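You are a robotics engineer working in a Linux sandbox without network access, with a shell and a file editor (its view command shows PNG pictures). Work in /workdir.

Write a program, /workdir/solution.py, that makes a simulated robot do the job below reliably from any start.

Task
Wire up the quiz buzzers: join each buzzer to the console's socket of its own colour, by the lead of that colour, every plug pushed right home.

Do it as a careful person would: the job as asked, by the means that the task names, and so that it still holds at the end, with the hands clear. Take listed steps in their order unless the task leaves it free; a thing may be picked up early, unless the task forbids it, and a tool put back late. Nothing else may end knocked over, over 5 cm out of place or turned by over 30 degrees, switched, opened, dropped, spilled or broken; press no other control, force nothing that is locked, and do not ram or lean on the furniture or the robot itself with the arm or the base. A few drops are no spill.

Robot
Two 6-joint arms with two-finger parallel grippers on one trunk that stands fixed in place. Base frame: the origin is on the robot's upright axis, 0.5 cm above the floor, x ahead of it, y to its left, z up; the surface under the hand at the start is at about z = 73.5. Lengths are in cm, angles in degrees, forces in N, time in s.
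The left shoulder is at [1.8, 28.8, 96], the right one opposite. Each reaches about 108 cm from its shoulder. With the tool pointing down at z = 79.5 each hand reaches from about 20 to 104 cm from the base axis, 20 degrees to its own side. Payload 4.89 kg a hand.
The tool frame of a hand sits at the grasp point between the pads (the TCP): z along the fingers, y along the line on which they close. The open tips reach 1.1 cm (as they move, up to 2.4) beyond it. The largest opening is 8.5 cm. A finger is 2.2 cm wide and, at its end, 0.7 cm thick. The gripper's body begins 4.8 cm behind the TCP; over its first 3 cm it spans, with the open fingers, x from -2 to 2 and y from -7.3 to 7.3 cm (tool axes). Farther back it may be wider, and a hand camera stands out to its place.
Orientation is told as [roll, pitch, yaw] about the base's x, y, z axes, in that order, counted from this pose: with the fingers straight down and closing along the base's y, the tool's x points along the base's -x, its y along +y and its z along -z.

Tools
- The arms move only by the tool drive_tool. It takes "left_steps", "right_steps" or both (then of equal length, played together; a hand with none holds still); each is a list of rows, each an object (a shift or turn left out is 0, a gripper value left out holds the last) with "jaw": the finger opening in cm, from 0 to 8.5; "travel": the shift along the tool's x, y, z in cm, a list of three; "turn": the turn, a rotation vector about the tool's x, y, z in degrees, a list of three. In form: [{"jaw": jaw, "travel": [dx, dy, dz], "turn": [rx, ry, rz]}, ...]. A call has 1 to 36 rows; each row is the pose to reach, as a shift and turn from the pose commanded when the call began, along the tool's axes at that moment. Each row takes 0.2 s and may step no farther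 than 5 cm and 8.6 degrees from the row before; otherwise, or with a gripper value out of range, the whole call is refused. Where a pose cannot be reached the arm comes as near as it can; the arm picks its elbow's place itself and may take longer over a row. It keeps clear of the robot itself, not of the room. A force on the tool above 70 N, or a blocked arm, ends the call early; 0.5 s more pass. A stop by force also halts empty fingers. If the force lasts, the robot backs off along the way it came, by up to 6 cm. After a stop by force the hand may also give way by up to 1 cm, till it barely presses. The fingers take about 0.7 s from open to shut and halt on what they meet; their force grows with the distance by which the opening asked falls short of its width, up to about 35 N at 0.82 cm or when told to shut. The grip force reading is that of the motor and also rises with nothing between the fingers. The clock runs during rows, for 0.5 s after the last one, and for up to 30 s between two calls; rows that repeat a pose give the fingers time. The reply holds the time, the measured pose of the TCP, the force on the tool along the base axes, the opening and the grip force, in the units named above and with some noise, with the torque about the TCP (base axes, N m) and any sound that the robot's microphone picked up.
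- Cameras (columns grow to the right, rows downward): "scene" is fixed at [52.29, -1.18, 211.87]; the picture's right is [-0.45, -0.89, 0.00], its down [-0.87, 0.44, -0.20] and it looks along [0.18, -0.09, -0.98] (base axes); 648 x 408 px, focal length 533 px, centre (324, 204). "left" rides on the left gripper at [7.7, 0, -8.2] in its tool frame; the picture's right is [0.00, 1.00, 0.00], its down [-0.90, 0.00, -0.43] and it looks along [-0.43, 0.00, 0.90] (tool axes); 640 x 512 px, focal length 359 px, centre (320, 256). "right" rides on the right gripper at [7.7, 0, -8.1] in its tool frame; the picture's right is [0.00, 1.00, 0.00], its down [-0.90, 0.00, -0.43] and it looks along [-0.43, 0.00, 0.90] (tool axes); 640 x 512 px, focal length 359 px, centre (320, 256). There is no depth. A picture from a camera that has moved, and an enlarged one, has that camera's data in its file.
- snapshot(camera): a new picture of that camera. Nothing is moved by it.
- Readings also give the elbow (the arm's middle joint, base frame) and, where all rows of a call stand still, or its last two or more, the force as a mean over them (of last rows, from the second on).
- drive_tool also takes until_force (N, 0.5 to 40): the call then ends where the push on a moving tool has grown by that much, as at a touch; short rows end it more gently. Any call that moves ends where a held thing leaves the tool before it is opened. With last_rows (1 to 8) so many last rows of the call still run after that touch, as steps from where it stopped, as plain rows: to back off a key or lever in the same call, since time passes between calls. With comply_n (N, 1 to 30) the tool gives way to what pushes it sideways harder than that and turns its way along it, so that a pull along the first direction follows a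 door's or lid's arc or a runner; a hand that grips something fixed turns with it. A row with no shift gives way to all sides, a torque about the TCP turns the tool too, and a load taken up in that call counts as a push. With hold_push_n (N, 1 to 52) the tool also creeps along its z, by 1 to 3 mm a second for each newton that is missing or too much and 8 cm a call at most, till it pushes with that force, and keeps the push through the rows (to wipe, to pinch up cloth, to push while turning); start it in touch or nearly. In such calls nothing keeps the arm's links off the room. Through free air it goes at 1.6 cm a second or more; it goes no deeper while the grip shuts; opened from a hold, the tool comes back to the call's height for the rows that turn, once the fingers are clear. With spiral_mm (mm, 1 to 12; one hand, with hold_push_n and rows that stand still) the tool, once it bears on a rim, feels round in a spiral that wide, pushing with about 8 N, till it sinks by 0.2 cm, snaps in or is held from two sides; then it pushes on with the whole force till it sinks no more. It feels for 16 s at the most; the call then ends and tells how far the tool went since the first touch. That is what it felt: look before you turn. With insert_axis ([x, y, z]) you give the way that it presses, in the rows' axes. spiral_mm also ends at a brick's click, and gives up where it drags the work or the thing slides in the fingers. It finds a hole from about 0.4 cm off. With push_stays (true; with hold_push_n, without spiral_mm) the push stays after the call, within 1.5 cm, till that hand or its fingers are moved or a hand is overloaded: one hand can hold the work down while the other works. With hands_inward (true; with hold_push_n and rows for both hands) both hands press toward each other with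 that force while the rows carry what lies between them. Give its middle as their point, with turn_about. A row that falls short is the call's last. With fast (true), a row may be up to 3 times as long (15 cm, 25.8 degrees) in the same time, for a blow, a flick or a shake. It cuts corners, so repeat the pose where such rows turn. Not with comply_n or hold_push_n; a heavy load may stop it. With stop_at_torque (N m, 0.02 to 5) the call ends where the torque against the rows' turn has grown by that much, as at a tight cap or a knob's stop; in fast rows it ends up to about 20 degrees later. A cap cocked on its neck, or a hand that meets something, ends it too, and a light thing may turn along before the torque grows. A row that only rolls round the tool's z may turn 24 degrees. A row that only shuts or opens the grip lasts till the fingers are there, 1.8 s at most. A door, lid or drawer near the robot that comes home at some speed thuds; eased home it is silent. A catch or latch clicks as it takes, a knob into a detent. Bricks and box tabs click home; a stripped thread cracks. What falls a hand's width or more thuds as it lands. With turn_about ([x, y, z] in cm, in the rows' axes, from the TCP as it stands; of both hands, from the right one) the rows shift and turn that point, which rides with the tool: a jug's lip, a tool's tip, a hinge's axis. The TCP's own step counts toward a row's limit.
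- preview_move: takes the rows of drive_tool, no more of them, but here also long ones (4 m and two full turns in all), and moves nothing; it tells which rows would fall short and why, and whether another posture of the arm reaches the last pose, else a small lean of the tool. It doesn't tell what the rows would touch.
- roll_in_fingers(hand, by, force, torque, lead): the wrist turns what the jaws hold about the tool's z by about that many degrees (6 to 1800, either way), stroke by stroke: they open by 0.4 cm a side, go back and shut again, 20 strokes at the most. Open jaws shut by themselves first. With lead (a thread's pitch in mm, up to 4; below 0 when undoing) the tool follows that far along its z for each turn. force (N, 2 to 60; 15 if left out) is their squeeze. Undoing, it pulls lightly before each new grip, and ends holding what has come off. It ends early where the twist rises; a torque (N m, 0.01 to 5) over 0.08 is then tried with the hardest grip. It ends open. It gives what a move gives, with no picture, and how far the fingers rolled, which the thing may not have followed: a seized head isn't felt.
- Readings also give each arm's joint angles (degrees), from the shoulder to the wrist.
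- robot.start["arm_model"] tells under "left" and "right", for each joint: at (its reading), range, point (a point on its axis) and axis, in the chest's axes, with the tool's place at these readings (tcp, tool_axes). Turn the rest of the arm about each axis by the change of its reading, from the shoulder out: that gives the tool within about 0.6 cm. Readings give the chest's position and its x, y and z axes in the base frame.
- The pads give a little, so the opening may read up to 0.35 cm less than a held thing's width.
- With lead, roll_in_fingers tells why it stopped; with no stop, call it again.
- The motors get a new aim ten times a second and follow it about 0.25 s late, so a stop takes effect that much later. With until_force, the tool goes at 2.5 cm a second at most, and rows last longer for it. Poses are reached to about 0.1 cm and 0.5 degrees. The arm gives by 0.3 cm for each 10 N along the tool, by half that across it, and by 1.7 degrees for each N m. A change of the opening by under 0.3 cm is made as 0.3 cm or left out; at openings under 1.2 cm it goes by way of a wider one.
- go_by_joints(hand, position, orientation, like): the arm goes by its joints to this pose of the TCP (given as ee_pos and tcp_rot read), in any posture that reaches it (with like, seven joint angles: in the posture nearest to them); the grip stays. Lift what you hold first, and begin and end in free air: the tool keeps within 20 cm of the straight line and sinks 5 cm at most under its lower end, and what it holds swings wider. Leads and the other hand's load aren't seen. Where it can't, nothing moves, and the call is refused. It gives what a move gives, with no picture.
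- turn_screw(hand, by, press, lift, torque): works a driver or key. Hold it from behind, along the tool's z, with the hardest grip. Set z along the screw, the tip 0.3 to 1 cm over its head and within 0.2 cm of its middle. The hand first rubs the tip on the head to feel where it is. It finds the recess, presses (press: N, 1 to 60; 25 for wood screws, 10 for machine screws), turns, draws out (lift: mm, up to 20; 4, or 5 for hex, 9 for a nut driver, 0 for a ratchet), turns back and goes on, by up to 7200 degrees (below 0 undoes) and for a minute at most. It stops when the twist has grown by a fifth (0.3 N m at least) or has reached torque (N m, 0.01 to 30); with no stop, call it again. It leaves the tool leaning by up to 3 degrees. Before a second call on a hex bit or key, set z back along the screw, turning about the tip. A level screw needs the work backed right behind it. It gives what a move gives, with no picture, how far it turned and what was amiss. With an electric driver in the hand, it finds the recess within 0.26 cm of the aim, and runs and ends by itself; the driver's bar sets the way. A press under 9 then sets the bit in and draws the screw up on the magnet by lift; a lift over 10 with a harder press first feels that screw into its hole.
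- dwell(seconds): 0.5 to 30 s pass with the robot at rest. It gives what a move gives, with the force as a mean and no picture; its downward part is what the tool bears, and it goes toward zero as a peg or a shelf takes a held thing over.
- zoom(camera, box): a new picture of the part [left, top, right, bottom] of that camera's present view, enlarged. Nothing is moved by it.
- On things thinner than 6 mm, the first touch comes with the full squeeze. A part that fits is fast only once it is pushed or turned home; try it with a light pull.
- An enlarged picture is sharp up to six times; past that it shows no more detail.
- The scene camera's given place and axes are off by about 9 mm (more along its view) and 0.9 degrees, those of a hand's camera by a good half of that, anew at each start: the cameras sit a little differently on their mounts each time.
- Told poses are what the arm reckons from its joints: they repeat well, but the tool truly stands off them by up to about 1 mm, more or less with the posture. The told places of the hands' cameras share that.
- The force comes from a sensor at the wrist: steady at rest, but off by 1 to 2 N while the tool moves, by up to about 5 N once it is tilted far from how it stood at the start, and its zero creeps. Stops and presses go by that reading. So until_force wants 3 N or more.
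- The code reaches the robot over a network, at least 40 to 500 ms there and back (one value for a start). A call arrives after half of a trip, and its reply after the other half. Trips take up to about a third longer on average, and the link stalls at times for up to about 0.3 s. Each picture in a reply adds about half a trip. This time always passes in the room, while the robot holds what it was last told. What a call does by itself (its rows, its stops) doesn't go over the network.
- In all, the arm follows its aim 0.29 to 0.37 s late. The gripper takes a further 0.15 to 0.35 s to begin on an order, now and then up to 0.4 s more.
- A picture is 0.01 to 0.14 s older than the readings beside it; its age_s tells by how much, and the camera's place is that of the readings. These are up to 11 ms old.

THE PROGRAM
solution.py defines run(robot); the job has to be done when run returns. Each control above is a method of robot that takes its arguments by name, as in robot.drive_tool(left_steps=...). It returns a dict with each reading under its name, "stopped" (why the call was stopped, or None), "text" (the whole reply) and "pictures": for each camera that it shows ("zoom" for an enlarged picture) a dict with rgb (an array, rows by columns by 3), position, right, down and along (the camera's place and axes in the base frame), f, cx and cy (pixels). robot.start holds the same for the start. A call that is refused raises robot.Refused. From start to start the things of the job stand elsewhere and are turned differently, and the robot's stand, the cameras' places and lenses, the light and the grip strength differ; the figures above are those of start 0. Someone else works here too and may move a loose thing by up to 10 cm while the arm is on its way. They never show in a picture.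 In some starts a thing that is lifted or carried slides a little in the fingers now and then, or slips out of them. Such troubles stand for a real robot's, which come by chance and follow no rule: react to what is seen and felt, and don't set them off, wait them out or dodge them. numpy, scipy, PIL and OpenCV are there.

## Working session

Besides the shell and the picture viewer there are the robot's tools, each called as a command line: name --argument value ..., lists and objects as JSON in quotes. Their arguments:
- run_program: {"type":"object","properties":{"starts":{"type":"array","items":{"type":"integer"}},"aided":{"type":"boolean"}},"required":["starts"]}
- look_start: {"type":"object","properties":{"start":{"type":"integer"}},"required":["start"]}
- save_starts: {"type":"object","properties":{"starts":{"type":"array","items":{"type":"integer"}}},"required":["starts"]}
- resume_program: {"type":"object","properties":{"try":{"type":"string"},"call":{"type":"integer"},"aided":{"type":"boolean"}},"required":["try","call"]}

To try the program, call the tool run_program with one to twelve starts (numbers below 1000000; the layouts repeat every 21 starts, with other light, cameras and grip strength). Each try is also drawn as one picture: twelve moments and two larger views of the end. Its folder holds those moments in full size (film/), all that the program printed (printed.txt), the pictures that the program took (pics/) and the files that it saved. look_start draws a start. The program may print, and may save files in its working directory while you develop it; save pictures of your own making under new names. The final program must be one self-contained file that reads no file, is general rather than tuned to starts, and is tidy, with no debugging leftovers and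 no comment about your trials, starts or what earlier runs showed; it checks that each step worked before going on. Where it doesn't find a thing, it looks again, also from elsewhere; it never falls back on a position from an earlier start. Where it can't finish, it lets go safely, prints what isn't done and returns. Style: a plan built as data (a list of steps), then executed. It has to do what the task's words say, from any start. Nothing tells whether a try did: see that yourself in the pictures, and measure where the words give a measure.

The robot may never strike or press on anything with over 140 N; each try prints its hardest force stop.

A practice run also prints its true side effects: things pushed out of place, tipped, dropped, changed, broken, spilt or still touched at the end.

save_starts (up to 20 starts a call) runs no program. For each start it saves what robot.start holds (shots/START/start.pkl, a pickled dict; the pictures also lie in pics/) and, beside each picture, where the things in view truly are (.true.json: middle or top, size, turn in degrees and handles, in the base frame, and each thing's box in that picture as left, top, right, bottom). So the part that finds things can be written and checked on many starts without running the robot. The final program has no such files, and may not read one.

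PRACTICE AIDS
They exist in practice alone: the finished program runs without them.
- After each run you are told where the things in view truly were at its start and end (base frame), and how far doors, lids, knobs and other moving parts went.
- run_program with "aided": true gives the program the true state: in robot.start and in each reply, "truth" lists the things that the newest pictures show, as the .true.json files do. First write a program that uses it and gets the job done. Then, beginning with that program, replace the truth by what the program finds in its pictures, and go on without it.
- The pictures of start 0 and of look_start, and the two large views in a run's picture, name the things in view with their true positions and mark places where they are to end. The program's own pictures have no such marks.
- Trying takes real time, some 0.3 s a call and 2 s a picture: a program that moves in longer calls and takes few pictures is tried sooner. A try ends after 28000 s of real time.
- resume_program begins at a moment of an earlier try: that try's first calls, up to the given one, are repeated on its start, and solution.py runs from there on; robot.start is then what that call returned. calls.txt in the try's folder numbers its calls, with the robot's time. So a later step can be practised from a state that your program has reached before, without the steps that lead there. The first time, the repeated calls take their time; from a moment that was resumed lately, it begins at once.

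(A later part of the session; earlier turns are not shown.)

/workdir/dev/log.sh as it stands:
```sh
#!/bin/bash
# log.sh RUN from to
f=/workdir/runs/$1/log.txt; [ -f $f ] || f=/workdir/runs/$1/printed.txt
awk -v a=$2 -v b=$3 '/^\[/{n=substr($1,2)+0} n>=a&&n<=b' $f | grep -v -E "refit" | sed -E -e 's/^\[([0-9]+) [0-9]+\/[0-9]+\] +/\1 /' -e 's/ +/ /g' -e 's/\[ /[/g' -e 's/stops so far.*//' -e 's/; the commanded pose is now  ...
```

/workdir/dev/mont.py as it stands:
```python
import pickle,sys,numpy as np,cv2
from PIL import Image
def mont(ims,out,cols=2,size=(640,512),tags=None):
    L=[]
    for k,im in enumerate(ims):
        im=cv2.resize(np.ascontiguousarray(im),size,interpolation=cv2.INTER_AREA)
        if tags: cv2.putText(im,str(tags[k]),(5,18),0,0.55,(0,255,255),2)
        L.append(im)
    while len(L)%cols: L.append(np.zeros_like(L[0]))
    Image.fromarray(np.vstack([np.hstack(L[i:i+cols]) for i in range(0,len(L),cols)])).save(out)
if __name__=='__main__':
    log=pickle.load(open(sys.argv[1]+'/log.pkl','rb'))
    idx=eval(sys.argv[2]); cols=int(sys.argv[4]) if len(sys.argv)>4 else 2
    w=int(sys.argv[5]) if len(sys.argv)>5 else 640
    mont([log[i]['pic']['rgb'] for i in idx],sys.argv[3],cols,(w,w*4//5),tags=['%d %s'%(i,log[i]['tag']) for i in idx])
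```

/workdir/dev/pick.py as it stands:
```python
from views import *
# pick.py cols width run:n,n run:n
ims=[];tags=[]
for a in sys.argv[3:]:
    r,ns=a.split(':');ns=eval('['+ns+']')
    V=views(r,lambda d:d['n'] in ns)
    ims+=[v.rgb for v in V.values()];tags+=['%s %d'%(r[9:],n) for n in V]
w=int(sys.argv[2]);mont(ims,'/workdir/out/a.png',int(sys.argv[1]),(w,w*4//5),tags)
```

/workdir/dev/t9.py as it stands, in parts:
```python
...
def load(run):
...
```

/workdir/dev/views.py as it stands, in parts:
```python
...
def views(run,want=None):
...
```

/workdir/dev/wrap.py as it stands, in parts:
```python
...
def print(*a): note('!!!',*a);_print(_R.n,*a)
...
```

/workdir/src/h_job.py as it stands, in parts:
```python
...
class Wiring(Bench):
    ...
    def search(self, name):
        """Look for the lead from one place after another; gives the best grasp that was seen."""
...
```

run_program --starts '[210,211,212,213,214,215,216,217,218,219,220]'

```text
start 210: the program ran to its end; ended at 1098 s after 344 calls; force stops 0; side effects: none; picture: runs/016_start210/film.png
truly, at the start (base frame, cm): red lead middle [69.7, -0.8, 75.3]; red jack plug middle [82.1, -0.7, 75.7], turned -98.0 degrees; red jack plug middle [81.6, -4.3, 75.7], turned -98.0 degrees; yellow lead middle [69.8, -7.4, 75.3]; yellow jack plug middle [82.1, -8.9, 75.7], turned -105.0 degrees; yellow jack plug middle [81.1, -12.4, 75.7], turned -105.0 degrees; green lead middle [73.3, 6.3, 75.3]; green jack plug middle [85.7, 5.5, 75.7], turned -102.0 degrees; green jack plug middle [85.0, 2.0, 75.7], turned -102.0 degrees; blue lead middle [74.6, -30.1, 75.3]; blue jack plug middle [86.8, -33.2, 75.7], turned -120.0 degrees; blue jack plug middle [85.0, -36.3, 75.7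], turned -120.0 degrees; white lead middle [70.3, -15.1, 75.3]; white jack plug middle [82.7, -16.1, 75.7], turned -103.0 degrees; white jack plug middle [81.8, -19.6, 75.7], turned -103.0 degrees; purple lead middle [64.7, -27.1, 75.3]
truly, at the end (base frame, cm): red lead middle [80.6, 11.3, 77.8]; red jack plug middle [86.8, 25.1, 78.1], turned -102.0 degrees; red jack plug middle [90.9, -3.6, 78.1], turned -102.0 degrees; yellow lead middle [79.8, 3.8, 77.7]; yellow jack plug middle [85.4, 18.5, 78.1], turned -102.0 degrees; yellow jack plug middle [88.9, -12.9, 78.1], turned -102.0 degrees; green lead middle [76.5, 1.8, 76.5]; green jack plug middle [84.0, 11.8, 78.1], turned -102.0 degrees; green jack plug middle [89.9, -8.3, 78.1], turned -102.0 degrees; blue lead middle [71.7, -25.8, 76.6]; blue jack plug middle [87.9, -17.6, 78.1], turned -102.0 degrees; blue jack plug middle [73.2, -38.2, 78.1], turned -102.0 degrees; white lead middle [71.0, -29.6, 77.4]; white jack plug middle [86.9, -22.4, 78.1], turned -102.0 degrees; white jack plug middle [71.8, -44.9, 78.1], turned -102.0 degrees; purple lead middle [70.0, -36.2, 77.5]
All twelve plugs are home.

start 211: the program ran to its end; ended at 967 s after 314 calls; force stops 0; side effects: none; picture: runs/016_start211/film.png
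truly, at the start (base frame, cm): red lead middle [63.2, 35.0, 74.6]; red jack plug middle [74.7, 39.4, 75.0], turned -78.0 degrees; red jack plug middle [75.5, 35.9, 75.0], turned -78.0 degrees; yellow lead middle [66.4, 28.4, 74.6]; yellow jack plug middle [78.0, 32.7, 75.0], turned -78.0 degrees; yellow jack plug middle [78.8, 29.2, 75.0], turned -78.0 degrees; green lead middle [57.1, 42.8, 74.6]; green jack plug middle [69.1, 45.8, 75.0], turned -84.0 degrees; green jack plug middle [69.5, 42.3, 75.0], turned -84.0 degrees; blue lead middle [73.1, 9.1, 74.6]; blue jack plug middle [85.4, 11.2, 75.0], turned -89.0 degrees; blue jack plug middle [85.4, 7.6, 75.0], turned -89.0 degrees; white lead middle [68.1, 21.7, 74.6]; white jack plug middle [79.6, 26.2, 75.0], turned -77.0 degrees; white jack plug middle [80.4, 22.7, 75.0], turned -77.0 degrees; purple lead middle [64.6, 13.7, 74.6]
truly, at the end (base frame, cm): red lead middle [68.0, 49.5, 77.2]; red jack plug middle [67.9, 64.6, 77.5], turned -77.0 degrees; red jack plug middle [83.6, 40.3, 77.5], turned -78.0 degrees; yellow lead middle [70.4, 42.3, 77.1]; yellow jack plug middle [69.4, 58.0, 77.5], turned -77.0 degrees; yellow jack plug middle [85.7, 30.9, 77.5], turned -77.0 degrees; green lead middle [68.2, 39.1, 75.9]; green jack plug middle [70.9, 51.4, 77.5], turned -77.0 degrees; green jack plug middle [84.7, 35.6, 77.5], turned -77.0 degrees; blue lead middle [74.8, 13.2, 75.9]; blue jack plug middle [86.8, 26.2, 77.5], turned -77.0 degrees; blue jack plug middle [82.1, 1.4, 77.5], turned -77.0 degrees; white lead middle [76.4, 7.6, 76.5]; white jack plug middle [87.8, 21.6, 77.5], turned -77.0 degrees; white jack plug middle [83.6, -5.2, 77.5], turned -78.0 degrees; purple lead middle [78.4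, 2.0, 76.9]
All twelve plugs are home.

start 212: the program ran to its end; ended at 953 s after 309 calls; force stops 0; side effects: none; picture: runs/016_start212/film.png
truly, at the start (base frame, cm): red lead middle [67.5, 26.8, 74.1]; red jack plug middle [79.7, 29.3, 74.4], turned -84.0 degrees; red jack plug middle [79.7, 25.6, 74.4], turned -89.0 degrees; yellow lead middle [70.1, 19.7, 74.0]; yellow jack plug middle [82.3, 21.7, 74.4], turned -89.0 degrees; yellow jack plug middle [82.3, 18.1, 74.4], turned -89.0 degrees; green lead middle [74.9, 31.4, 74.0]; green jack plug middle [85.4, 37.7, 74.4], turned -68.0 degrees; green jack plug middle [87.1, 34.4, 74.4], turned -68.0 degrees; blue lead middle [70.6, -2.6, 74.0]; blue jack plug middle [82.6, 0.6, 74.4], turned -83.0 degrees; blue jack plug middle [83.0, -3.0, 74.4], turned -83.0 degrees; white lead middle [69.8, 11.9, 74.0]; white jack plug middle [81.9, 14.4, 74.4], turned -87.0 degrees; white jack plug middle [82.1, 10.8, 74.4], turned -87.0 degrees; purple lead middle [71.2, 4.8, 74.0]
truly, at the end (base frame, cm): red lead middle [74.0, 40.5, 76.6]; red jack plug middle [76.0, 55.5, 76.9], turned -85.0 degrees; red jack plug middle [88.3, 29.3, 76.9], turned -85.0 degrees; yellow lead middle [75.5, 33.0, 76.4]; yellow jack plug middle [76.6, 48.7, 76.9], turned -85.0 degrees; yellow jack plug middle [89.2, 19.7, 76.8], turned -85.0 degrees; green lead middle [72.9, 30.1, 75.2]; green jack plug middle [77.2, 41.9, 76.8], turned -85.0 degrees; green jack plug middle [88.7, 24.5, 76.9], turned -85.0 degrees; blue lead middle [76.0, 3.6, 75.2]; blue jack plug middle [89.6, 14.9, 76.8], turned -85.0 degrees; blue jack plug middle [81.7, -9.1, 76.8], turned -85.0 degrees; white lead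 middle [76.9, -2.3, 75.9]; white jack plug middle [90.0, 10.1, 76.9], turned -85.0 degrees; white jack plug middle [82.3, -15.8, 76.9], turned -85.0 degrees; purple lead middle [78.1, -8.1, 76.2]
All twelve plugs are home.

start 213: the program ran to its end; ended at 979 s after 323 calls; force stops 0; side effects: none; picture: runs/016_start213/film.png
truly, at the start (base frame, cm): red lead middle [69.9, 3.2, 73.3]; red jack plug middle [82.2, 3.2, 73.7], turned -98.0 degrees; red jack plug middle [81.7, -0.4, 73.7], turned -98.0 degrees; yellow lead middle [71.4, -4.4, 73.3]; yellow jack plug middle [83.8, -4.5, 73.7], turned -99.0 degrees; yellow jack plug middle [83.2, -8.1, 73.7], turned -99.0 degrees; green lead middle [73.9, 10.9, 73.3]; green jack plug middle [86.3, 10.1, 73.7], turned -102.0 degrees; green jack plug middle [85.5, 6.6, 73.7], turned -102.0 degrees; blue lead middle [78.3, -25.1, 73.3]; blue jack plug middle [89.4, -30.3, 73.7], turned -123.0 degrees; blue jack plug middle [87.6, -33.5, 73.7], turned -124.0 degrees; white lead middle [65.8, -10.9, 73.3]; white jack plug middle [78.2, -11.3, 73.7], turned -100.0 degrees; white jack plug middle [77.5, -14.9, 73.7], turned -100.0 degrees; purple lead middle [71.0, -18.3, 73.5]
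truly, at the end (base frame, cm): red lead middle [80.6, 15.2, 75.9]; red jack plug middle [86.1, 29.3, 76.2], turned -99.0 degrees; red jack plug middle [91.7, 0.9, 76.2], turned -99.0 degrees; yellow lead middle [80.2, 7.7, 75.8]; yellow jack plug middle [85.1, 22.6, 76.2], turned -98.0 degrees; yellow jack plug middle [90.2, -8.6, 76.2], turned -99.0 degrees; green lead middle [77.0, 5.5, 74.6]; green jack plug middle [84.0, 15.9, 76.2], turned -99.0 degrees; green jack plug middle [91.0, -3.8, 76.2], turned -99.0 degrees; blue lead middle [73.5, -21.0, 74.6]; blue jack plug middle [89.5, -13.3, 76.2], turned -99.0 degrees; blue jack plug middle [75.9, -34.6, 76.2], turned -99.0 degrees; white lead middle [73.0, -26.8, 75.3]; white jack plug middle [88.7, -18.1, 76.2], turned -99.0 degrees; white jack plug middle [74.9, -41.3, 76.2], turned -99.0 degrees; purple lead middle [72.7, -32.8, 75.6]
All twelve plugs are home.

start 214: the program ran to its end; ended at 1069 s after 346 calls; force stops 0; side effects: none; picture: runs/016_start214/film.png
truly, at the start (base frame, cm): red lead middle [67.1, -14.6, 74.3]; red jack plug middle [79.5, -14.7, 74.7], turned -99.0 degrees; red jack plug middle [78.9, -18.3, 74.7], turned -99.0 degrees; yellow lead middle [66.5, -20.8, 74.3]; yellow jack plug middle [78.8, -22.1, 74.7], turned -105.0 degrees; yellow jack plug middle [77.9, -25.6, 74.7], turned -105.0 degrees; green lead middle [71.0, -6.9, 74.3]; green jack plug middle [83.3, -8.5, 74.7], turned -106.0 degrees; green jack plug middle [82.3, -11.9, 74.7], turned -106.0 degrees; blue lead middle [73.2, -48.9, 77.9]; blue jack plug middle [84.2, -49.9, 74.7], turned -106.0 degrees; blue jack plug middle [83.2, -53.4, 74.7], turned -106.0 degrees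; white lead middle [64.3, -27.2, 74.3]; white jack plug middle [76.6, -29.0, 74.7], turned -107.0 degrees; white jack plug middle [75.6, -32.4, 74.7], turned -107.0 degrees; purple lead middle [59.4, -36.8, 74.3]
truly, at the end (base frame, cm): red lead middle [77.6, -2.1, 76.8]; red jack plug middle [84.4, 11.3, 77.1], turned -104.0 degrees; red jack plug middle [87.2, -17.5, 77.1], turned -105.0 degrees; yellow lead middle [76.4, -9.6, 76.7]; yellow jack plug middle [82.7, 4.8, 77.1], turned -104.0 degrees; yellow jack plug middle [84.8, -26.8, 77.1], turned -105.0 degrees; green lead middle [73.0, -11.5, 75.5]; green jack plug middle [81.0, -1.8, 77.1], turned -104.0 degrees; green jack plug middle [86.0, -22.1, 77.1], turned -105.0 degrees; blue lead middle [66.6, -37.5, 76.9]; blue jack plug middle [83.6, -31.4, 77.1], turned -105.0 degrees; blue jack plug middle [68.0, -51.3, 77.1], turned -105.0 degrees; white lead middle [68.8, -42.1, 77.6]; white jack plug middle [82.4, -36.1, 77.1], turned -105.0 degrees; white jack plug middle [66.3, -57.9, 77.1], turned -105.0 degrees; purple lead middle [65.0, -49.2, 77.0]
connect console blue - the lead was caught on its way
connect console blue - the lead was caught on its way
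All twelve plugs are home.

start 215: the program ran to its end; ended at 1360 s after 487 calls; force stops 0; side effects: none; picture: runs/016_start215/film.png
truly, at the start (base frame, cm): red lead middle [65.7, 6.6, 73.8]; red jack plug middle [77.6, 9.6, 74.2], turned -84.0 degrees; red jack plug middle [78.0, 6.0, 74.2], turned -84.0 degrees; yellow lead middle [68.1, 1.1, 73.9]; yellow jack plug middle [81.0, 2.1, 74.2], turned -92.0 degrees; yellow jack plug middle [79.5, -1.6, 74.2], turned -89.0 degrees; green lead middle [82.4, 16.7, 73.8]; green jack plug middle [93.3, 23.0, 74.2], turned -78.0 degrees; green jack plug middle [94.0, 19.5, 74.2], turned -78.0 degrees; blue lead middle [76.0, -19.0, 73.9]; blue jack plug middle [88.3, -20.7, 74.2], turned -104.0 degrees; blue jack plug middle [87.3, -23.9, 74.2], turned -108.0 degrees; white lead middle [65.9, -5.4, 73.8]; white jack plug middle [77.9, -4.7, 74.2], turned -96.0 degrees; white jack plug middle [78.2, -8.6, 74.2], turned -99.0 degrees; purple lead middle [71.3, -15.0, 73.9]
truly, at the end (base frame, cm): red lead middle [75.3, 21.2, 76.2]; red jack plug middle [78.3, 36.0, 76.7], turned -89.0 degrees; red jack plug middle [88.7, 9.0, 76.7], turned -89.0 degrees; yellow lead middle [76.1, 13.6, 76.1]; yellow jack plug middle [78.4, 29.2, 76.7], turned -89.0 degrees; yellow jack plug middle [88.9, -0.6, 76.7], turned -90.0 degrees; green lead middle [74.1, 10.1, 75.1]; green jack plug middle [78.5, 22.4, 76.7], turned -89.0 degrees; green jack plug middle [88.8, 4.2, 76.7], turned -89.0 degrees; blue lead middle [71.1, -30.8, 75.0]; blue jack plug middle [77.8, -26.9, 74.2], turned -18.0 degrees; blue jack plug middle [79.3, -28.8, 76.7], turned -89.0 degrees; white lead middle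 [74.7, -22.0, 75.9]; white jack plug middle [89.0, -10.2, 76.7], turned -89.0 degrees; white jack plug middle [79.4, -35.6, 76.7], turned -89.0 degrees; purple lead middle [75.5, -27.7, 76.0]
connect console blue - the plug was not found from close above
connect console blue - the lead was caught on its way
connect console blue - the plug was not found from close above
connect console blue - the plug was not found from close above
connect console blue - the plug was not found from close above
connect console blue - the plug was not found from close above
connect console blue - the lead was caught on its way
connect console blue - the lead was caught on its way
connect console blue - the lead was caught on its way
connect console blue - the lead was caught on its way
connect console blue - the plug was not found from close above
connect console blue - the lead was caught on its way
connect console blue - the lead was caught on its way
connect console blue - the plug was not found from close above
connect console blue - the plug was not found from close above
connect console blue - the plug was not found from close above
Not home: blue console plug

start 216: the program ran to its end; ended at 962 s after 320 calls; force stops 0; side effects: none; picture: runs/016_start216/film.png
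truly, at the start (base frame, cm): red lead middle [70.0, -11.4, 75.2]; red jack plug middle [82.4, -10.5, 75.6], turned -95.0 degrees; red jack plug middle [82.1, -14.1, 75.6], turned -95.0 degrees; yellow lead middle [69.7, -16.8, 75.2]; yellow jack plug middle [82.1, -17.7, 75.6], turned -103.0 degrees; yellow jack plug middle [81.3, -21.2, 75.6], turned -103.0 degrees; green lead middle [72.9, -2.7, 75.2]; green jack plug middle [85.2, -3.6, 75.6], turned -103.0 degrees; green jack plug middle [84.4, -7.1, 75.6], turned -103.0 degrees; blue lead middle [65.4, -37.2, 75.2]; blue jack plug middle [77.7, -38.7, 75.6], turned -105.0 degrees; blue jack plug middle [76.7, -42.1, 75.6], turned -105.0 degrees; white lead middle [68.4, -23.7, 75.2]; white jack plug middle [80.8, -24.9, 75.6], turned -104.0 degrees; white jack plug middle [79.9, -28.3, 75.6], turned -104.0 degrees; purple lead middle [68.0, -30.4, 75.2]
truly, at the end (base frame, cm): red lead middle [80.2, 2.3, 77.8]; red jack plug middle [86.6, 16.0, 78.1], turned -102.0 degrees; red jack plug middle [90.4, -12.7, 78.1], turned -103.0 degrees; yellow lead middle [79.3, -5.3, 77.7]; yellow jack plug middle [85.1, 9.3, 78.1], turned -102.0 degrees; yellow jack plug middle [88.2, -22.1, 78.1], turned -103.0 degrees; green lead middle [75.9, -7.2, 76.4]; green jack plug middle [83.6, 2.7, 78.1], turned -103.0 degrees; green jack plug middle [89.3, -17.4, 78.1], turned -103.0 degrees; blue lead middle [70.8, -33.5, 76.5]; blue jack plug middle [87.2, -26.8, 78.1], turned -103.0 degrees; blue jack plug middle [72.3, -47.2, 78.1], turned -103.0 degrees; white lead middle [69.9, -39.2, 77.1]; white jack plug middle [86.1, -31.5, 78.1], turned -103.0 degrees; white jack plug middle [70.8, -53.9, 78.1], turned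 -103.0 degrees; purple lead middle [69.2, -45.2, 77.5]
All twelve plugs are home.

start 217: the program ran to its end; ended at 927 s after 297 calls; force stops 0; side effects: none; picture: runs/016_start217/film.png
truly, at the start (base frame, cm): red lead middle [71.8, -1.5, 73.4]; red jack plug middle [84.2, -2.3, 73.8], turned -102.0 degrees; red jack plug middle [83.4, -5.8, 73.8], turned -102.0 degrees; yellow lead middle [67.3, -6.5, 73.4]; yellow jack plug middle [79.5, -8.5, 73.8], turned -108.0 degrees; yellow jack plug middle [78.4, -12.0, 73.8], turned -108.0 degrees; green lead middle [71.1, 5.7, 73.4]; green jack plug middle [83.5, 4.8, 73.8], turned -103.0 degrees; green jack plug middle [82.7, 1.3, 73.8], turned -103.0 degrees; blue lead middle [63.3, -28.4, 73.4]; blue jack plug middle [75.7, -29.4, 73.8], turned -103.0 degrees; blue jack plug middle [74.9, -32.9, 73.8], turned -103.0 degrees; white lead middle [66.1, -14.3, 73.4]; white jack plug middle [78.4, -15.7, 73.8], turned -105.0 degrees; white jack plug middle [77.5, -19.1, 73.8], turned -105.0 degrees; purple lead middle [64.4, -21.7, 73.4]
truly, at the end (base frame, cm): red lead middle [78.7, 10.9, 75.9]; red jack plug middle [84.8, 24.7, 76.2], turned -101.0 degrees; red jack plug middle [89.2, -3.9, 76.2], turned -102.0 degrees; yellow lead middle [78.0, 3.4, 75.8]; yellow jack plug middle [83.4, 18.1, 76.2], turned -101.0 degrees; yellow jack plug middle [87.3, -13.3, 76.2], turned -102.0 degrees; green lead middle [74.7, 1.3, 74.6]; green jack plug middle [82.1, 11.4, 76.2], turned -101.0 degrees; green jack plug middle [88.3, -8.6, 76.2], turned -102.0 degrees; blue lead middle [70.1, -25.0, 74.7]; blue jack plug middle [86.4, -18.0, 76.3], turned -101.0 degrees; blue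 jack plug middle [72.0, -38.8, 76.2], turned -102.0 degrees; white lead middle [69.3, -30.9, 75.3]; white jack plug middle [85.4, -22.7, 76.2], turned -101.0 degrees; white jack plug middle [70.6, -45.4, 76.2], turned -102.0 degrees; purple lead middle [68.8, -36.8, 75.6]
All twelve plugs are home.

start 218: the program ran to its end; ended at 938 s after 309 calls; force stops 0; side effects: none; picture: runs/016_start218/film.png
truly, at the start (base frame, cm): red lead middle [70.0, -5.3, 74.8]; red jack plug middle [82.3, -4.7, 75.2], turned -96.0 degrees; red jack plug middle [81.9, -8.3, 75.2], turned -96.0 degrees; yellow lead middle [69.2, -12.5, 74.8]; yellow jack plug middle [81.5, -11.9, 75.2], turned -96.0 degrees; yellow jack plug middle [81.2, -15.5, 75.2], turned -96.0 degrees; green lead middle [71.6, 2.1, 74.8]; green jack plug middle [83.9, 2.4, 75.2], turned -97.0 degrees; green jack plug middle [83.5, -1.2, 75.2], turned -97.0 degrees; blue lead middle [78.9, -37.8, 74.9]; blue jack plug middle [89.9, -40.4, 75.2], turned -95.0 degrees; blue jack plug middle [89.6, -44.0, 75.2], turned -95.0 degrees; white lead middle [67.1, -20.0, 74.8]; white jack plug middle [79.5, -19.5, 75.2], turned -96.0 degrees; white jack plug middle [79.1, -23.1, 75.2], turned -96.0 degrees; purple lead middle [65.0, -26.9, 74.8]
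truly, at the end (base frame, cm): red lead middle [77.3, 7.7, 77.4]; red jack plug middle [82.0, 22.0, 77.7], turned -96.0 degrees; red jack plug middle [89.2, -6.0, 77.7], turned -96.0 degrees; yellow lead middle [77.3, 0.2, 77.3]; yellow jack plug middle [81.3, 15.3, 77.7], turned -96.0 degrees; yellow jack plug middle [88.2, -15.6, 77.7], turned -96.0 degrees; green lead middle [74.2, -2.2, 76.0]; green jack plug middle [80.6, 8.5, 77.7], turned -96.0 degrees; green jack plug middle [88.7, -10.8, 77.7], turned -96.0 degrees; blue lead middle [72.6, -27.9, 76.1]; blue jack plug middle [87.7, -20.4, 77.7], turned -96.0 degrees; blue jack plug middle [75.4, -42.4, 77.7], turned -96.0 degrees; white lead middle [72.0, -34.8, 76.7]; white jack plug middle [87.2, -25.1, 77.7], turned -96.0 degrees; white jack plug middle [74.7, -49.2, 77.7], turned -96.0 degrees; purple lead middle [72.0, -40.8, 77.1]
All twelve plugs are home.

start 219: the program ran to its end; ended at 1016 s after 309 calls; force stops 0; side effects: none; picture: runs/016_start219/film.png
truly, at the start (base frame, cm): red lead middle [73.7, -6.4, 73.7]; red jack plug middle [86.0, -7.3, 74.1], turned -103.0 degrees; red jack plug middle [85.2, -10.8, 74.1], turned -103.0 degrees; yellow lead middle [74.1, -12.6, 73.7]; yellow jack plug middle [86.3, -14.6, 74.1], turned -108.0 degrees; yellow jack plug middle [85.2, -18.0, 74.1], turned -108.0 degrees; green lead middle [71.5, 4.3, 73.7]; green jack plug middle [83.4, 0.9, 74.1], turned -114.0 degrees; green jack plug middle [81.9, -2.4, 74.1], turned -114.0 degrees; blue lead middle [66.0, -35.5, 73.7]; blue jack plug middle [78.4, -35.3, 74.1], turned -97.0 degrees; blue jack plug middle [77.9, -38.9, 74.1], turned -97.0 degrees; white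 lead middle [72.4, -19.4, 73.7]; white jack plug middle [84.6, -21.8, 74.1], turned -110.0 degrees; white jack plug middle [83.4, -25.2, 74.1], turned -110.0 degrees; purple lead middle [70.3, -27.6, 73.7]
truly, at the end (base frame, cm): red lead middle [82.6, 5.6, 76.3]; red jack plug middle [89.0, 19.3, 76.6], turned -102.0 degrees; red jack plug middle [92.7, -9.4, 76.6], turned -103.0 degrees; yellow lead middle [81.7, -1.9, 76.1]; yellow jack plug middle [87.5, 12.6, 76.6], turned -102.0 degrees; yellow jack plug middle [90.6, -18.8, 76.6], turned -103.0 degrees; green lead middle [78.5, -3.9, 74.6]; green jack plug middle [86.0, 6.0, 76.5], turned -103.0 degrees; green jack plug middle [91.7, -14.1, 76.5], turned -103.0 degrees; blue lead middle [73.1, -30.1, 75.0]; blue jack plug middle [89.6, -23.5, 76.5], turned -103.0 degrees; blue jack plug middle [74.7, -43.9, 76.5], turned -103.0 degrees; white lead middle [72.2, -36.0, 75.6]; white jack plug middle [88.5, -28.2, 76.6], turned -103.0 degrees; white jack plug middle [73.2, -50.6, 76.6], turned -103.0 degrees; purple lead middle [71.6, -41.9, 76.0]
All twelve plugs are home.

start 220: the program ran to its end; ended at 932 s after 305 calls; force stops 0; side effects: none; picture: runs/016_start220/film.png
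truly, at the start (base frame, cm): red lead middle [71.2, -0.4, 74.1]; red jack plug middle [83.6, -0.7, 74.5], turned -100.0 degrees; red jack plug middle [83.0, -4.3, 74.5], turned -100.0 degrees; yellow lead middle [68.4, -7.3, 74.1]; yellow jack plug middle [80.8, -7.4, 74.5], turned -99.0 degrees; yellow jack plug middle [80.2, -11.0, 74.5], turned -99.0 degrees; green lead middle [67.7, 5.9, 74.1]; green jack plug middle [80.1, 6.8, 74.5], turned -94.0 degrees; green jack plug middle [79.8, 3.2, 74.5], turned -94.0 degrees; blue lead middle [62.8, -28.1, 74.1]; blue jack plug middle [75.1, -29.0, 74.5], turned -103.0 degrees; blue jack plug middle [74.3, -32.5, 74.5], turned -103.0 degrees; white lead middle [66.7, -14.2, 74.1]; white jack plug middle [79.1, -14.6, 74.5], turned -101.0 degrees; white jack plug middle [78.5, -18.1, 74.5], turned -101.0 degrees; purple lead middle [67.1, -22.9, 74.1]
truly, at the end (base frame, cm): red lead middle [77.0, 11.5, 76.7]; red jack plug middle [81.8, 25.8, 77.0], turned -96.0 degrees; red jack plug middle [88.8, -2.3, 77.0], turned -96.0 degrees; yellow lead middle [76.9, 4.0, 76.6]; yellow jack plug middle [81.1, 19.1, 77.0], turned -96.0 degrees; yellow jack plug middle [87.7, -11.8, 77.0], turned -96.0 degrees; green lead middle [73.8, 1.6, 75.3]; green jack plug middle [80.3, 12.3, 77.0], turned -96.0 degrees; green jack plug middle [88.2, -7.0, 77.0], turned -97.0 degrees; blue lead middle [71.6, -25.0, 75.4]; blue jack plug middle [87.2, -16.6, 77.0], turned -97.0 degrees; blue jack plug middle [74.7, -38.5, 77.0], turned -96.0 degrees; white lead middle [71.3, -30.9, 76.1]; white jack plug middle [86.7, -21.4, 77.0], turned -96.0 degrees; white jack plug middle [73.9, -45.3, 77.0], turned -96.0 degrees; purple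 lead middle [71.4, -36.9, 76.4]
connect console green - the plug is not home
All twelve plugs are home.
```

```bash
cd /workdir/dev && cat > rawseq.py <<'E'
import sys,glob,json,cv2,numpy as np
from mont import mont
# rawseq.py run lo hi zmin zmax
run,lo,hi=sys.argv[1],int(sys.argv[2]),int(sys.argv[3]);z0,z1=map(float,sys.argv[4:6]);ims=[];tags=[]
for f in sorted(glob.glob('/workdir/runs/%s/pics/*.json'%run)):
    n=int(f.split('/')[-1].split('_')[0]);j=json.load(open(f))
    if lo<=n<=hi and 'zoom' not in f and 'true' not in f and z0<j['position'][2]<z1:
        ims.append(cv2.imread(f[:-4]+'png')[:360,:,::-1].copy());tags.append(str(n))
print(len(ims));mont(ims[:30],'/workdir/out/a.png',5,(384,216),tags)
E
cat ../runs/016_start215/pics/000_right.json; echo; python3 rawseq.py 016_start215 140 400 108 120
```

```text
{"position": [49.72, -17.32, 114.89], "right": [0.0027, 1.0, 0.0], "down": [0.9019, -0.0025, 0.432], "along": [0.432, -0.0012, -0.9019], "f": 359.4, "cx": 320.0, "cy": 256.0, "age_s": 0.022}
18
```

View /workdir/out/a.png

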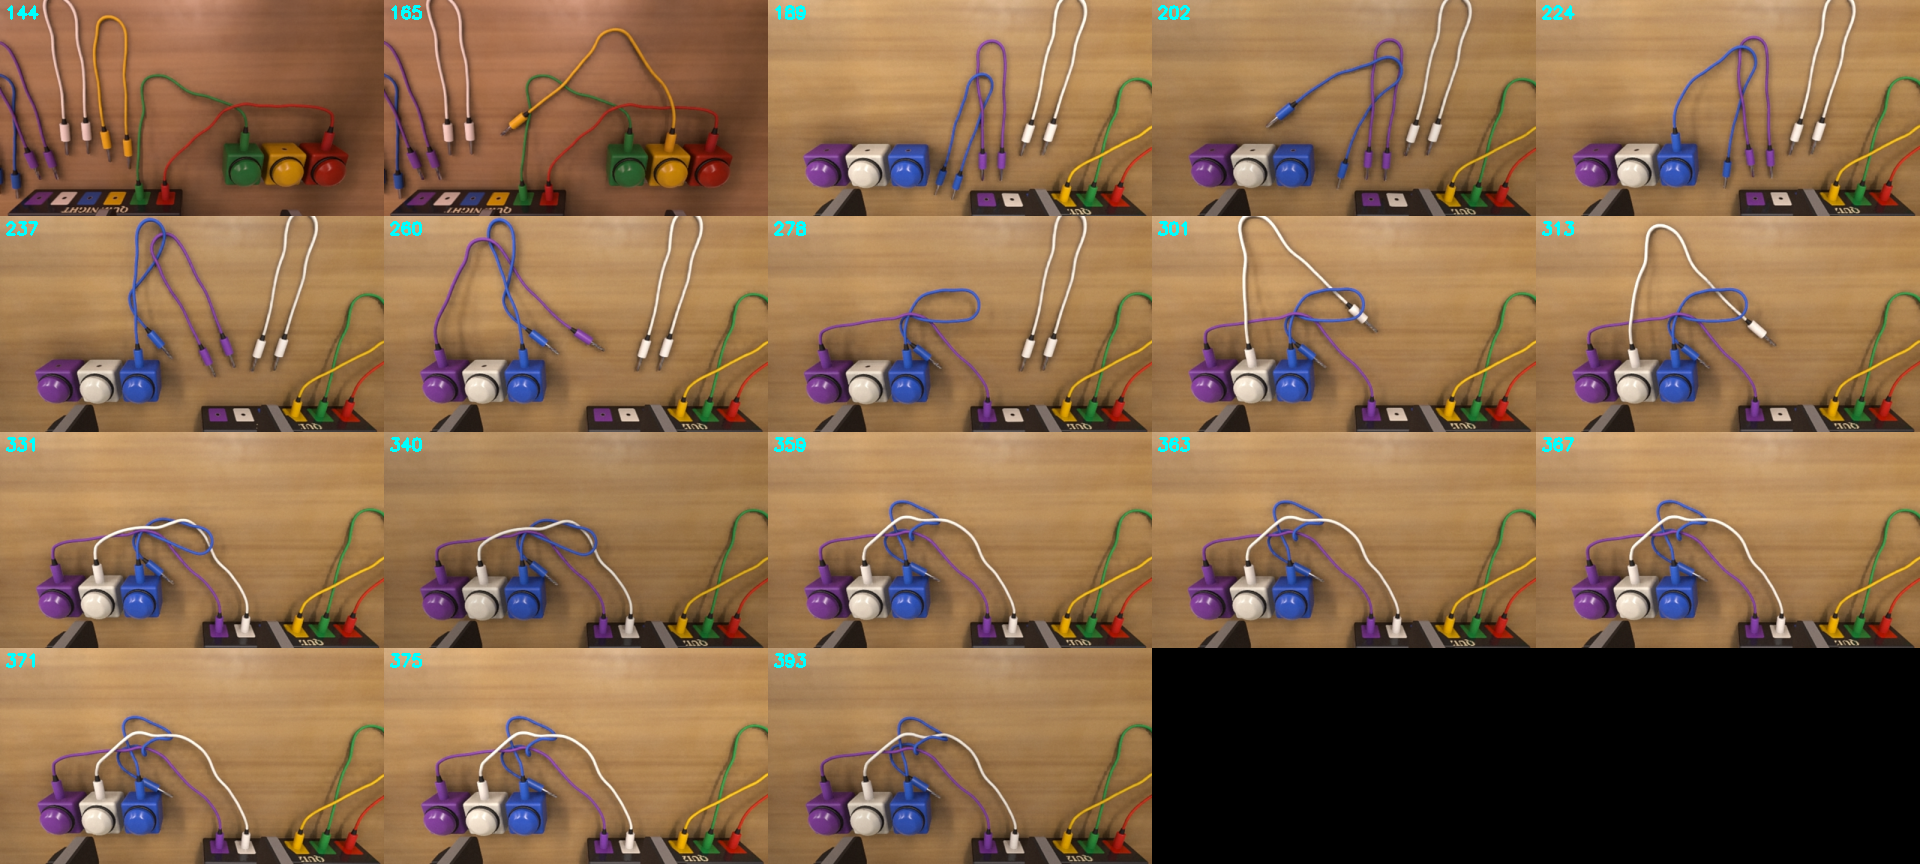

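```bash
cd /workdir/dev && sh log.sh 015_start152 176 190 150; python3 pick.py 3 640 015_start152:146,148,178,180,190,192,211,213; cat > st3.py <<'E'
import re,sys,glob
for f in sorted(sum((glob.glob('/workdir/runs/%s_start*/log.txt'%a) for a in sys.argv[1:]),[])):
    cur=None;out={}
    for l in open(f):
        if '===' in l: cur=l.split("'")[3] if 'aside' in l else None
        m=re.search(r"\] +[lr] 1  \[(.*?)\] \[(.*?)\] F .* w (\S+)",l)
        if cur and m: out.setdefault(cur,[]).append('(%s|%s)'%(','.join('%.0f'%float(x) for x in m[1].split()[:2]),'%.0f'%float(m[2].split()[2])))
    print(f.split('/')[3],int(f.split('start')[1].split('/')[0])%21,*[k+' '+''.join(v) for k,v in out.items()])
E
python3 st3.py 012 014 015
```

```text
176 look inspect
176 plug_gap blue [-10. -25.59 3.2 ] 0.0076394989313275374
176 === aside (console, blue)
177 r 5 {until: 7} [-17.97 -17.25 27.78] [-0.1 -0.3 0. ] F [0.3 0.2 -0.8] w 8.53 
178 look search
178 best_grasp (console, blue) right [-5.38 -17.27 0.7 0. -5.32] behind 0.0 tc 0.7 (True, -0.3, 0.7, 0, 2.2, 18, 0, 0) cost 0.7
179 r 6 [-0.03 -17.37 13.61] [0.1 0.2 0.1] F [0. 0.2 -1. ] w 8.53 
180 look choose_grasp
180 best_grasp (console, blue) right [-5.43 -17.32 0.7 0. -5.02] behind 0.0 tc 0.0 (True, -0.3, 0.7, 0, 2.2, 18, 0, 0) cost -0.0
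181 r 5 [-8.09 -17.05 8.04] [0.1 -17.9 -4.8] F [-0.3 -1.1 -0.5] w 2.2 
182 look take<set_aside
182 best_fit [0.03 0.02 0.01 0.08 -0.16] 0.72
183 r 13 {until: 4} [-6.34 -17.26 2.69] [0.1 -17.9 -5.3] F [-0.2 -0.6 -0.1] w 2.2 
184 r 1 [-6.35 -17.25 2.69] [-0.3 -18.3 -5.2] F [-0.5 -0.9 0. ] w 1.4 
185 r 18 {until: 7} [-22.29 -22.88 3.42] [0.5 -18.4 69.5] F [0.6 0.3 -0.7] w 1.44 
186 r 2 {until: 4} [-22.28 -22.86 2.92] [0.5 -18.4 69.5] F [1. 0.1 -0.2] w 1.44 
187 r 1 [-22.29 -22.86 2.92] [0.5 -18.5 69.5] F [0.6 0.2 0. ] w 2.32 
187 === connect (buzzer, purple)
188 r 3 {until: 7} [-23.36 -25.88 12.55] [0.5 -18.5 69.5] F [0.4 -0.8 -0.6] w 2.32 
189 r 11 {until: 7} [-17.97 -17.15 27.74] [-0.2 -0.2 0.2] F [0.2 -0.1 -1.3] w 8.53 
190 look search
190 best_grasp (buzzer, purple) right [-11.54 -14.59 0.7 -0. 30.41] behind 0.0 tc 0.0 (True, -0.3, 0.7, 0, 2.2, 18, 0, 0) cost -0.2
012_start113 8 green (-14,17|-11)(-24,21|-70) blue (-14,-18|29)(-24,-21|70)
012_start114 9 green (-15,17|-16)(-24,21|-70) blue (-15,-18|15)(-24,-21|70)
012_start115 10 green (-14,17|-10)(-22,23|-70) blue (-14,-17|11)(-24,-21|70)
012_start116 11 green (-16,18|-4)(-24,21|-70) blue (-14,-17|10)(-24,-21|70)
012_start117 12 green (-9,16|9)(-24,23|-70) blue (-16,-17|19)(-24,-21|70)
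012_start118 13 green (-14,17|-12)(-24,21|-70) blue (-10,-18|-14)(-24,-17|70)
012_start119 14 green (-14,16|-10)(-24,21|-70) blue (-14,-17|8)(-24,-21|70)
012_start120 15 green (-15,18|-14)(-24,23|-70) blue (-15,-18|15)(-24,-21|70)
012_start121 16 green (-15,18|-11)(-24,23|-70) blue (-23,-18|13)(-24,-23|70)
012_start122 17 green (-14,17|-13)(-24,21|-70) blue (-14,-18|10)(-24,-21|70)
012_start123 18 green (-14,18|-10)(-24,21|-70) blue (-14,-18|10)(-24,-21|70)
012_start124 19 green (-15,18|-13)(-24,21|-70) blue (-14,-18|10)(-24,-23|70)
014_start125 20 green (-15,18|-13)(-24,23|-70) blue (-9,-16|1)(-24,-21|70)
014_start126 0 green (-16,18|-15)(-19,19|-37)(-19,19|-37)(-19,19|-37)(-18,18|-43)(-24,21|-70) blue (-18,-18|14)(-24,-24|35)
014_start127 1 green (-16,18|-19)(-24,21|-70) blue (-15,-19|16)(-24,-21|70)
014_start128 2 green (-7,16|17)(-8,16|11)(-8,16|11)(-8,16|11)(-8,17|-1)(-24,23|-70) blue (-16,-18|16)(-24,-21|70)
014_start129 3 green (-15,19|-13)(-24,21|-70) blue (-5,-18|-8)(-15,-20|31)(-15,-20|31)(-15,-20|31)(-14,-20|18)(-24,-21|70)
014_start130 4 green (-16,17|-17)(-24,21|-70) blue (-15,-19|18)(-22,-23|70)
014_start131 5 green (-14,18|-18)(-24,21|-70) blue (-7,-17|-7)(-10,-19|9)(-10,-19|9)(-10,-19|9)(-10,-19|-6)(-25,-23|35)
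014_start132 6 green (-14,17|-9)(-24,21|-70)(-24,21|-70)(-24,21|-70)(-24,18|-76)(-24,20|-73)(-24,20|-73)(-24,20|-73)(-24,17|-74)(-22,23|-70) blue (-16,-18|18)(-24,-21|70)
014_start133 7 green (-16,18|-16)(-16,18|-16)(-16,18|-16)(-16,18|-16)(-14,17|-27)(-24,20|-70) blue (-15,-18|15)(-24,-21|70)
015_start147 0 green (-14,18|-10)(-24,21|-70) blue (-17,-18|15)(-25,-22|0)
015_start149 2 green (-8,16|4)(-22,23|-70) blue (-16,-18|17)(-24,-21|70)
015_start150 3 green (-14,18|-8)(-24,21|-70) blue (-13,-19|-6)(-24,-21|70)
015_start151 4 green (-15,18|-16)(-24,21|-70) blue (-14,-18|21)(-22,-23|70)
015_start152 5 green (-14,18|-19)(-24,21|-70) blue (-6,-17|-5)(-22,-23|70)
015_start153 6 green (-15,18|-14)(-24,20|-70) blue (-16,-18|16)(-24,-21|70)
015_start155 8 green (-14,18|-7)(-24,21|-70) blue (-14,-18|29)(-24,-21|70)
015_start158 11 green (-17,19|-11)(-24,21|-70) blue (-15,-18|15)(-24,-21|70)
015_start159 12 green (-9,16|-6)(-24,23|-70) blue (-16,-17|20)(-24,-21|70)
015_start160 13 green (-15,18|-18)(-24,21|-70) blue (-9,-18|-9)(-24,-16|70)
015_start163 16 green (-16,18|-16)(-24,23|-70) blue (-5,-18|-10)(-22,-20|35)
015_start167 20 green (-16,18|-16)(-24,23|-70) blue (-9,-17|-2)(-24,-21|70)
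```

View /workdir/out/a.png

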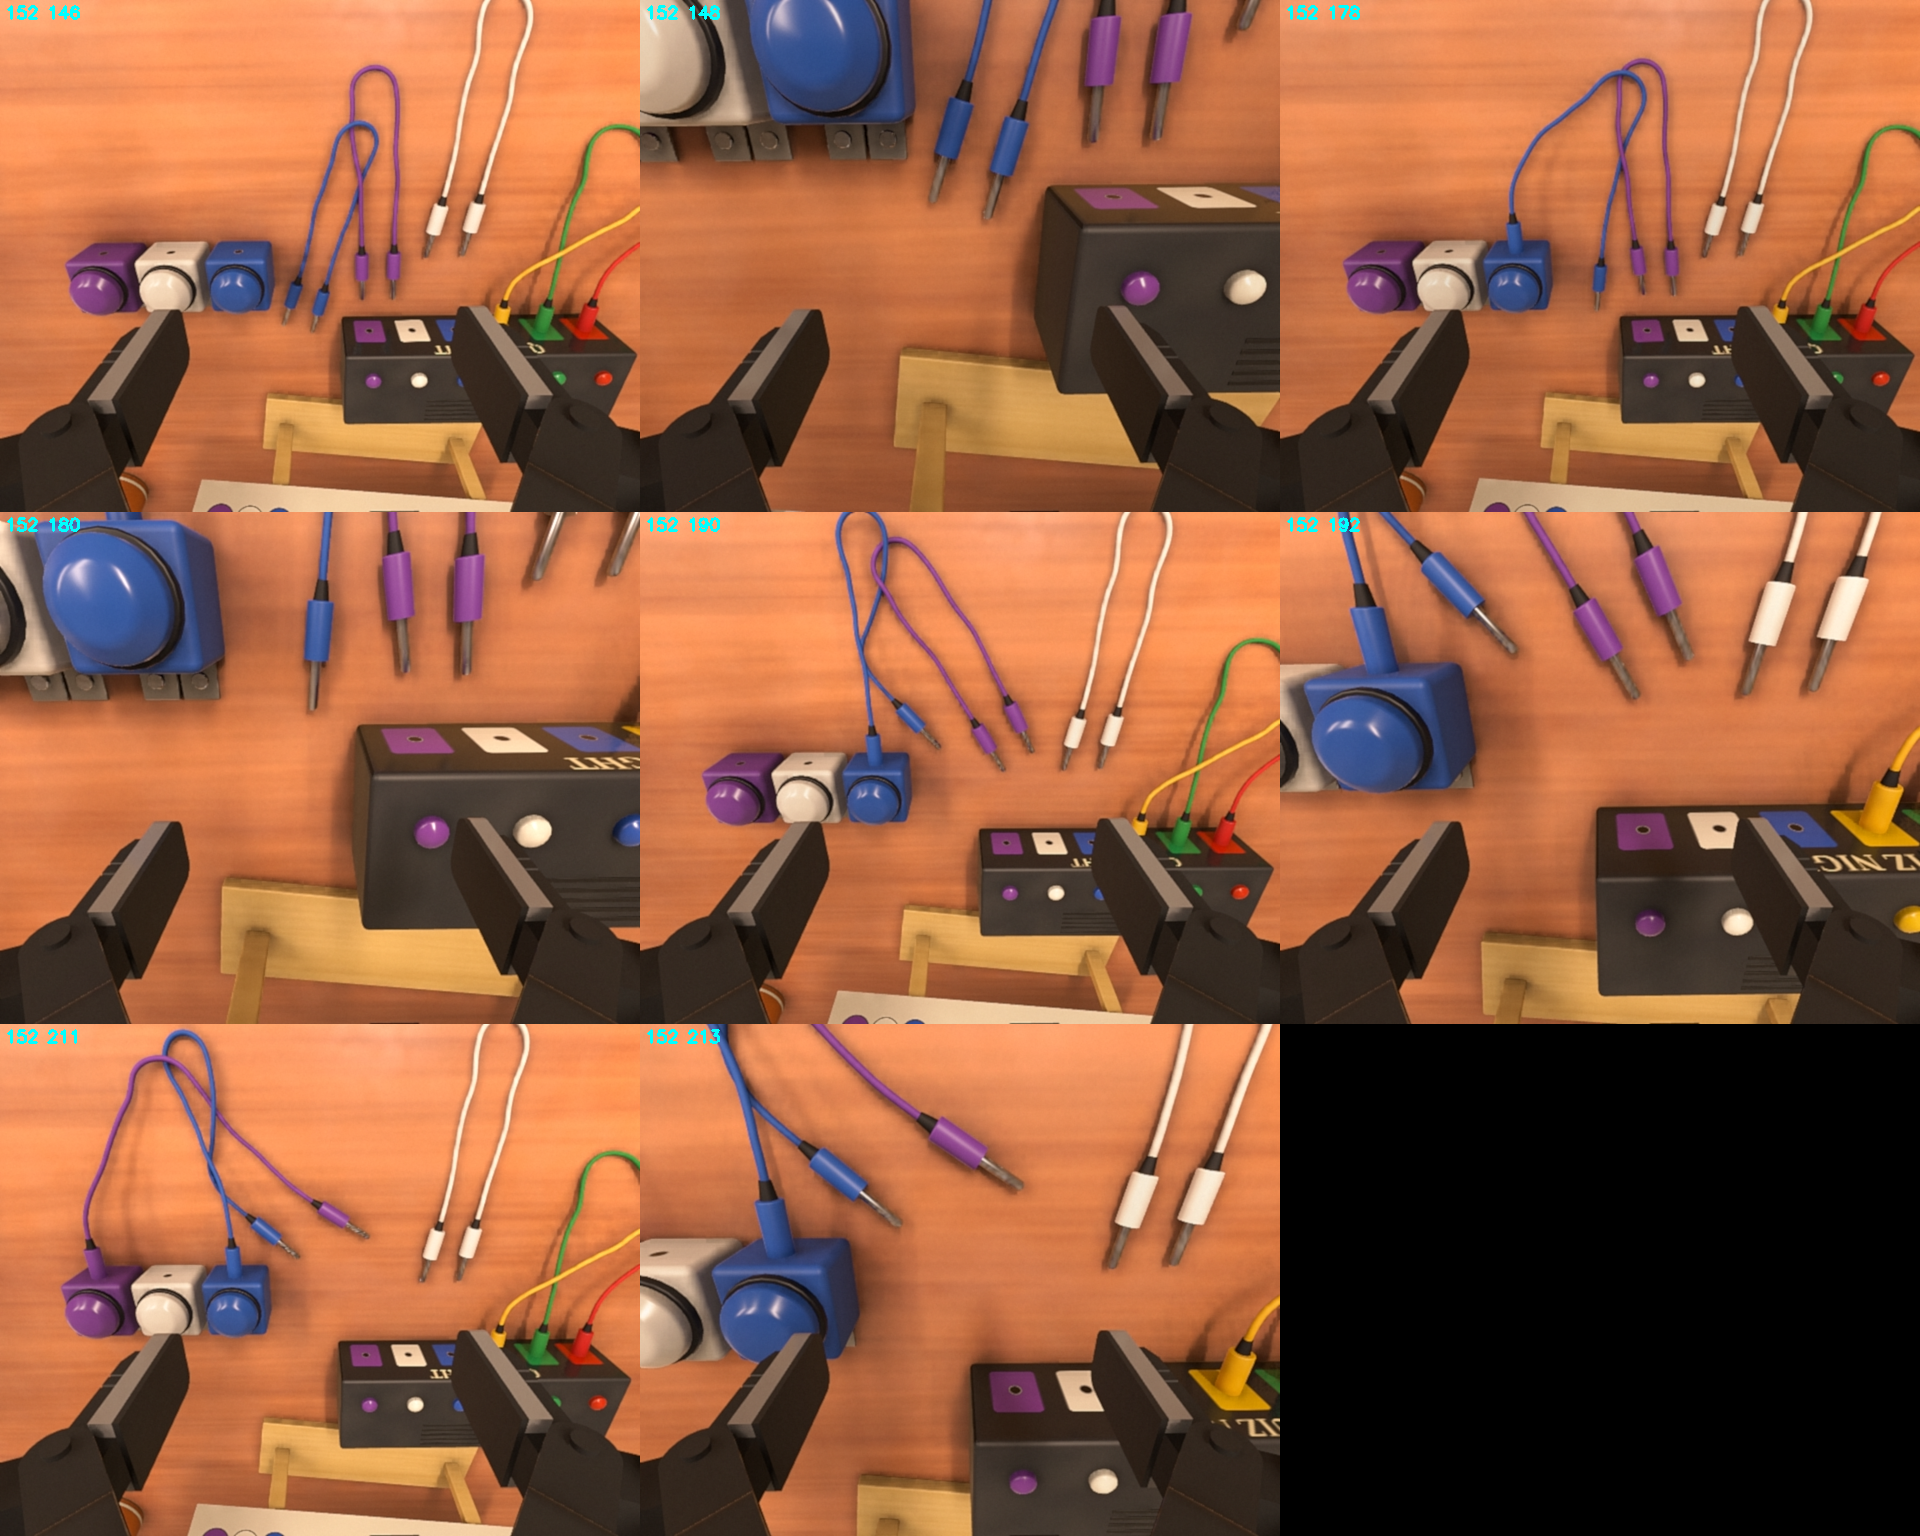

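```bash
cd /workdir/dev && cat > t22.py <<'E'
from views import *
ims=[];tags=[]
for run in sys.argv[1:]:
    want=[];cur=None;seen=set()
    K=["aside ('console', 'blue')","connect ('buzzer', 'purple')","connect ('console', 'purple')","connect ('buzzer', 'white')","connect ('console', 'white')","connect ('console', 'blue')"]
    for l in open('/workdir/runs/%s/log.txt'%run):
        if '===' in l: cur=l.split('===')[1].strip()
        if 'look view_from<' in l and ('choose' in l or 'search' in l) and cur in K and cur not in seen:
            seen.add(cur);want.append(int(l[1:].split()[0]))
    for n,v in views(run,lambda d:d['n'] in want).items():
        ims.append(v.rgb[:350,40:520]);tags.append('%s(%d):%d'%(run[9:],int(run[9:])%21,n))
mont(ims,'/workdir/out/a.png',6,(320,233),tags)
E
python3 t22.py 015_start147 015_start167 012_start121 015_start163 014_start131 015_start151 015_start160 015_start150
```

```text
(no output)
```

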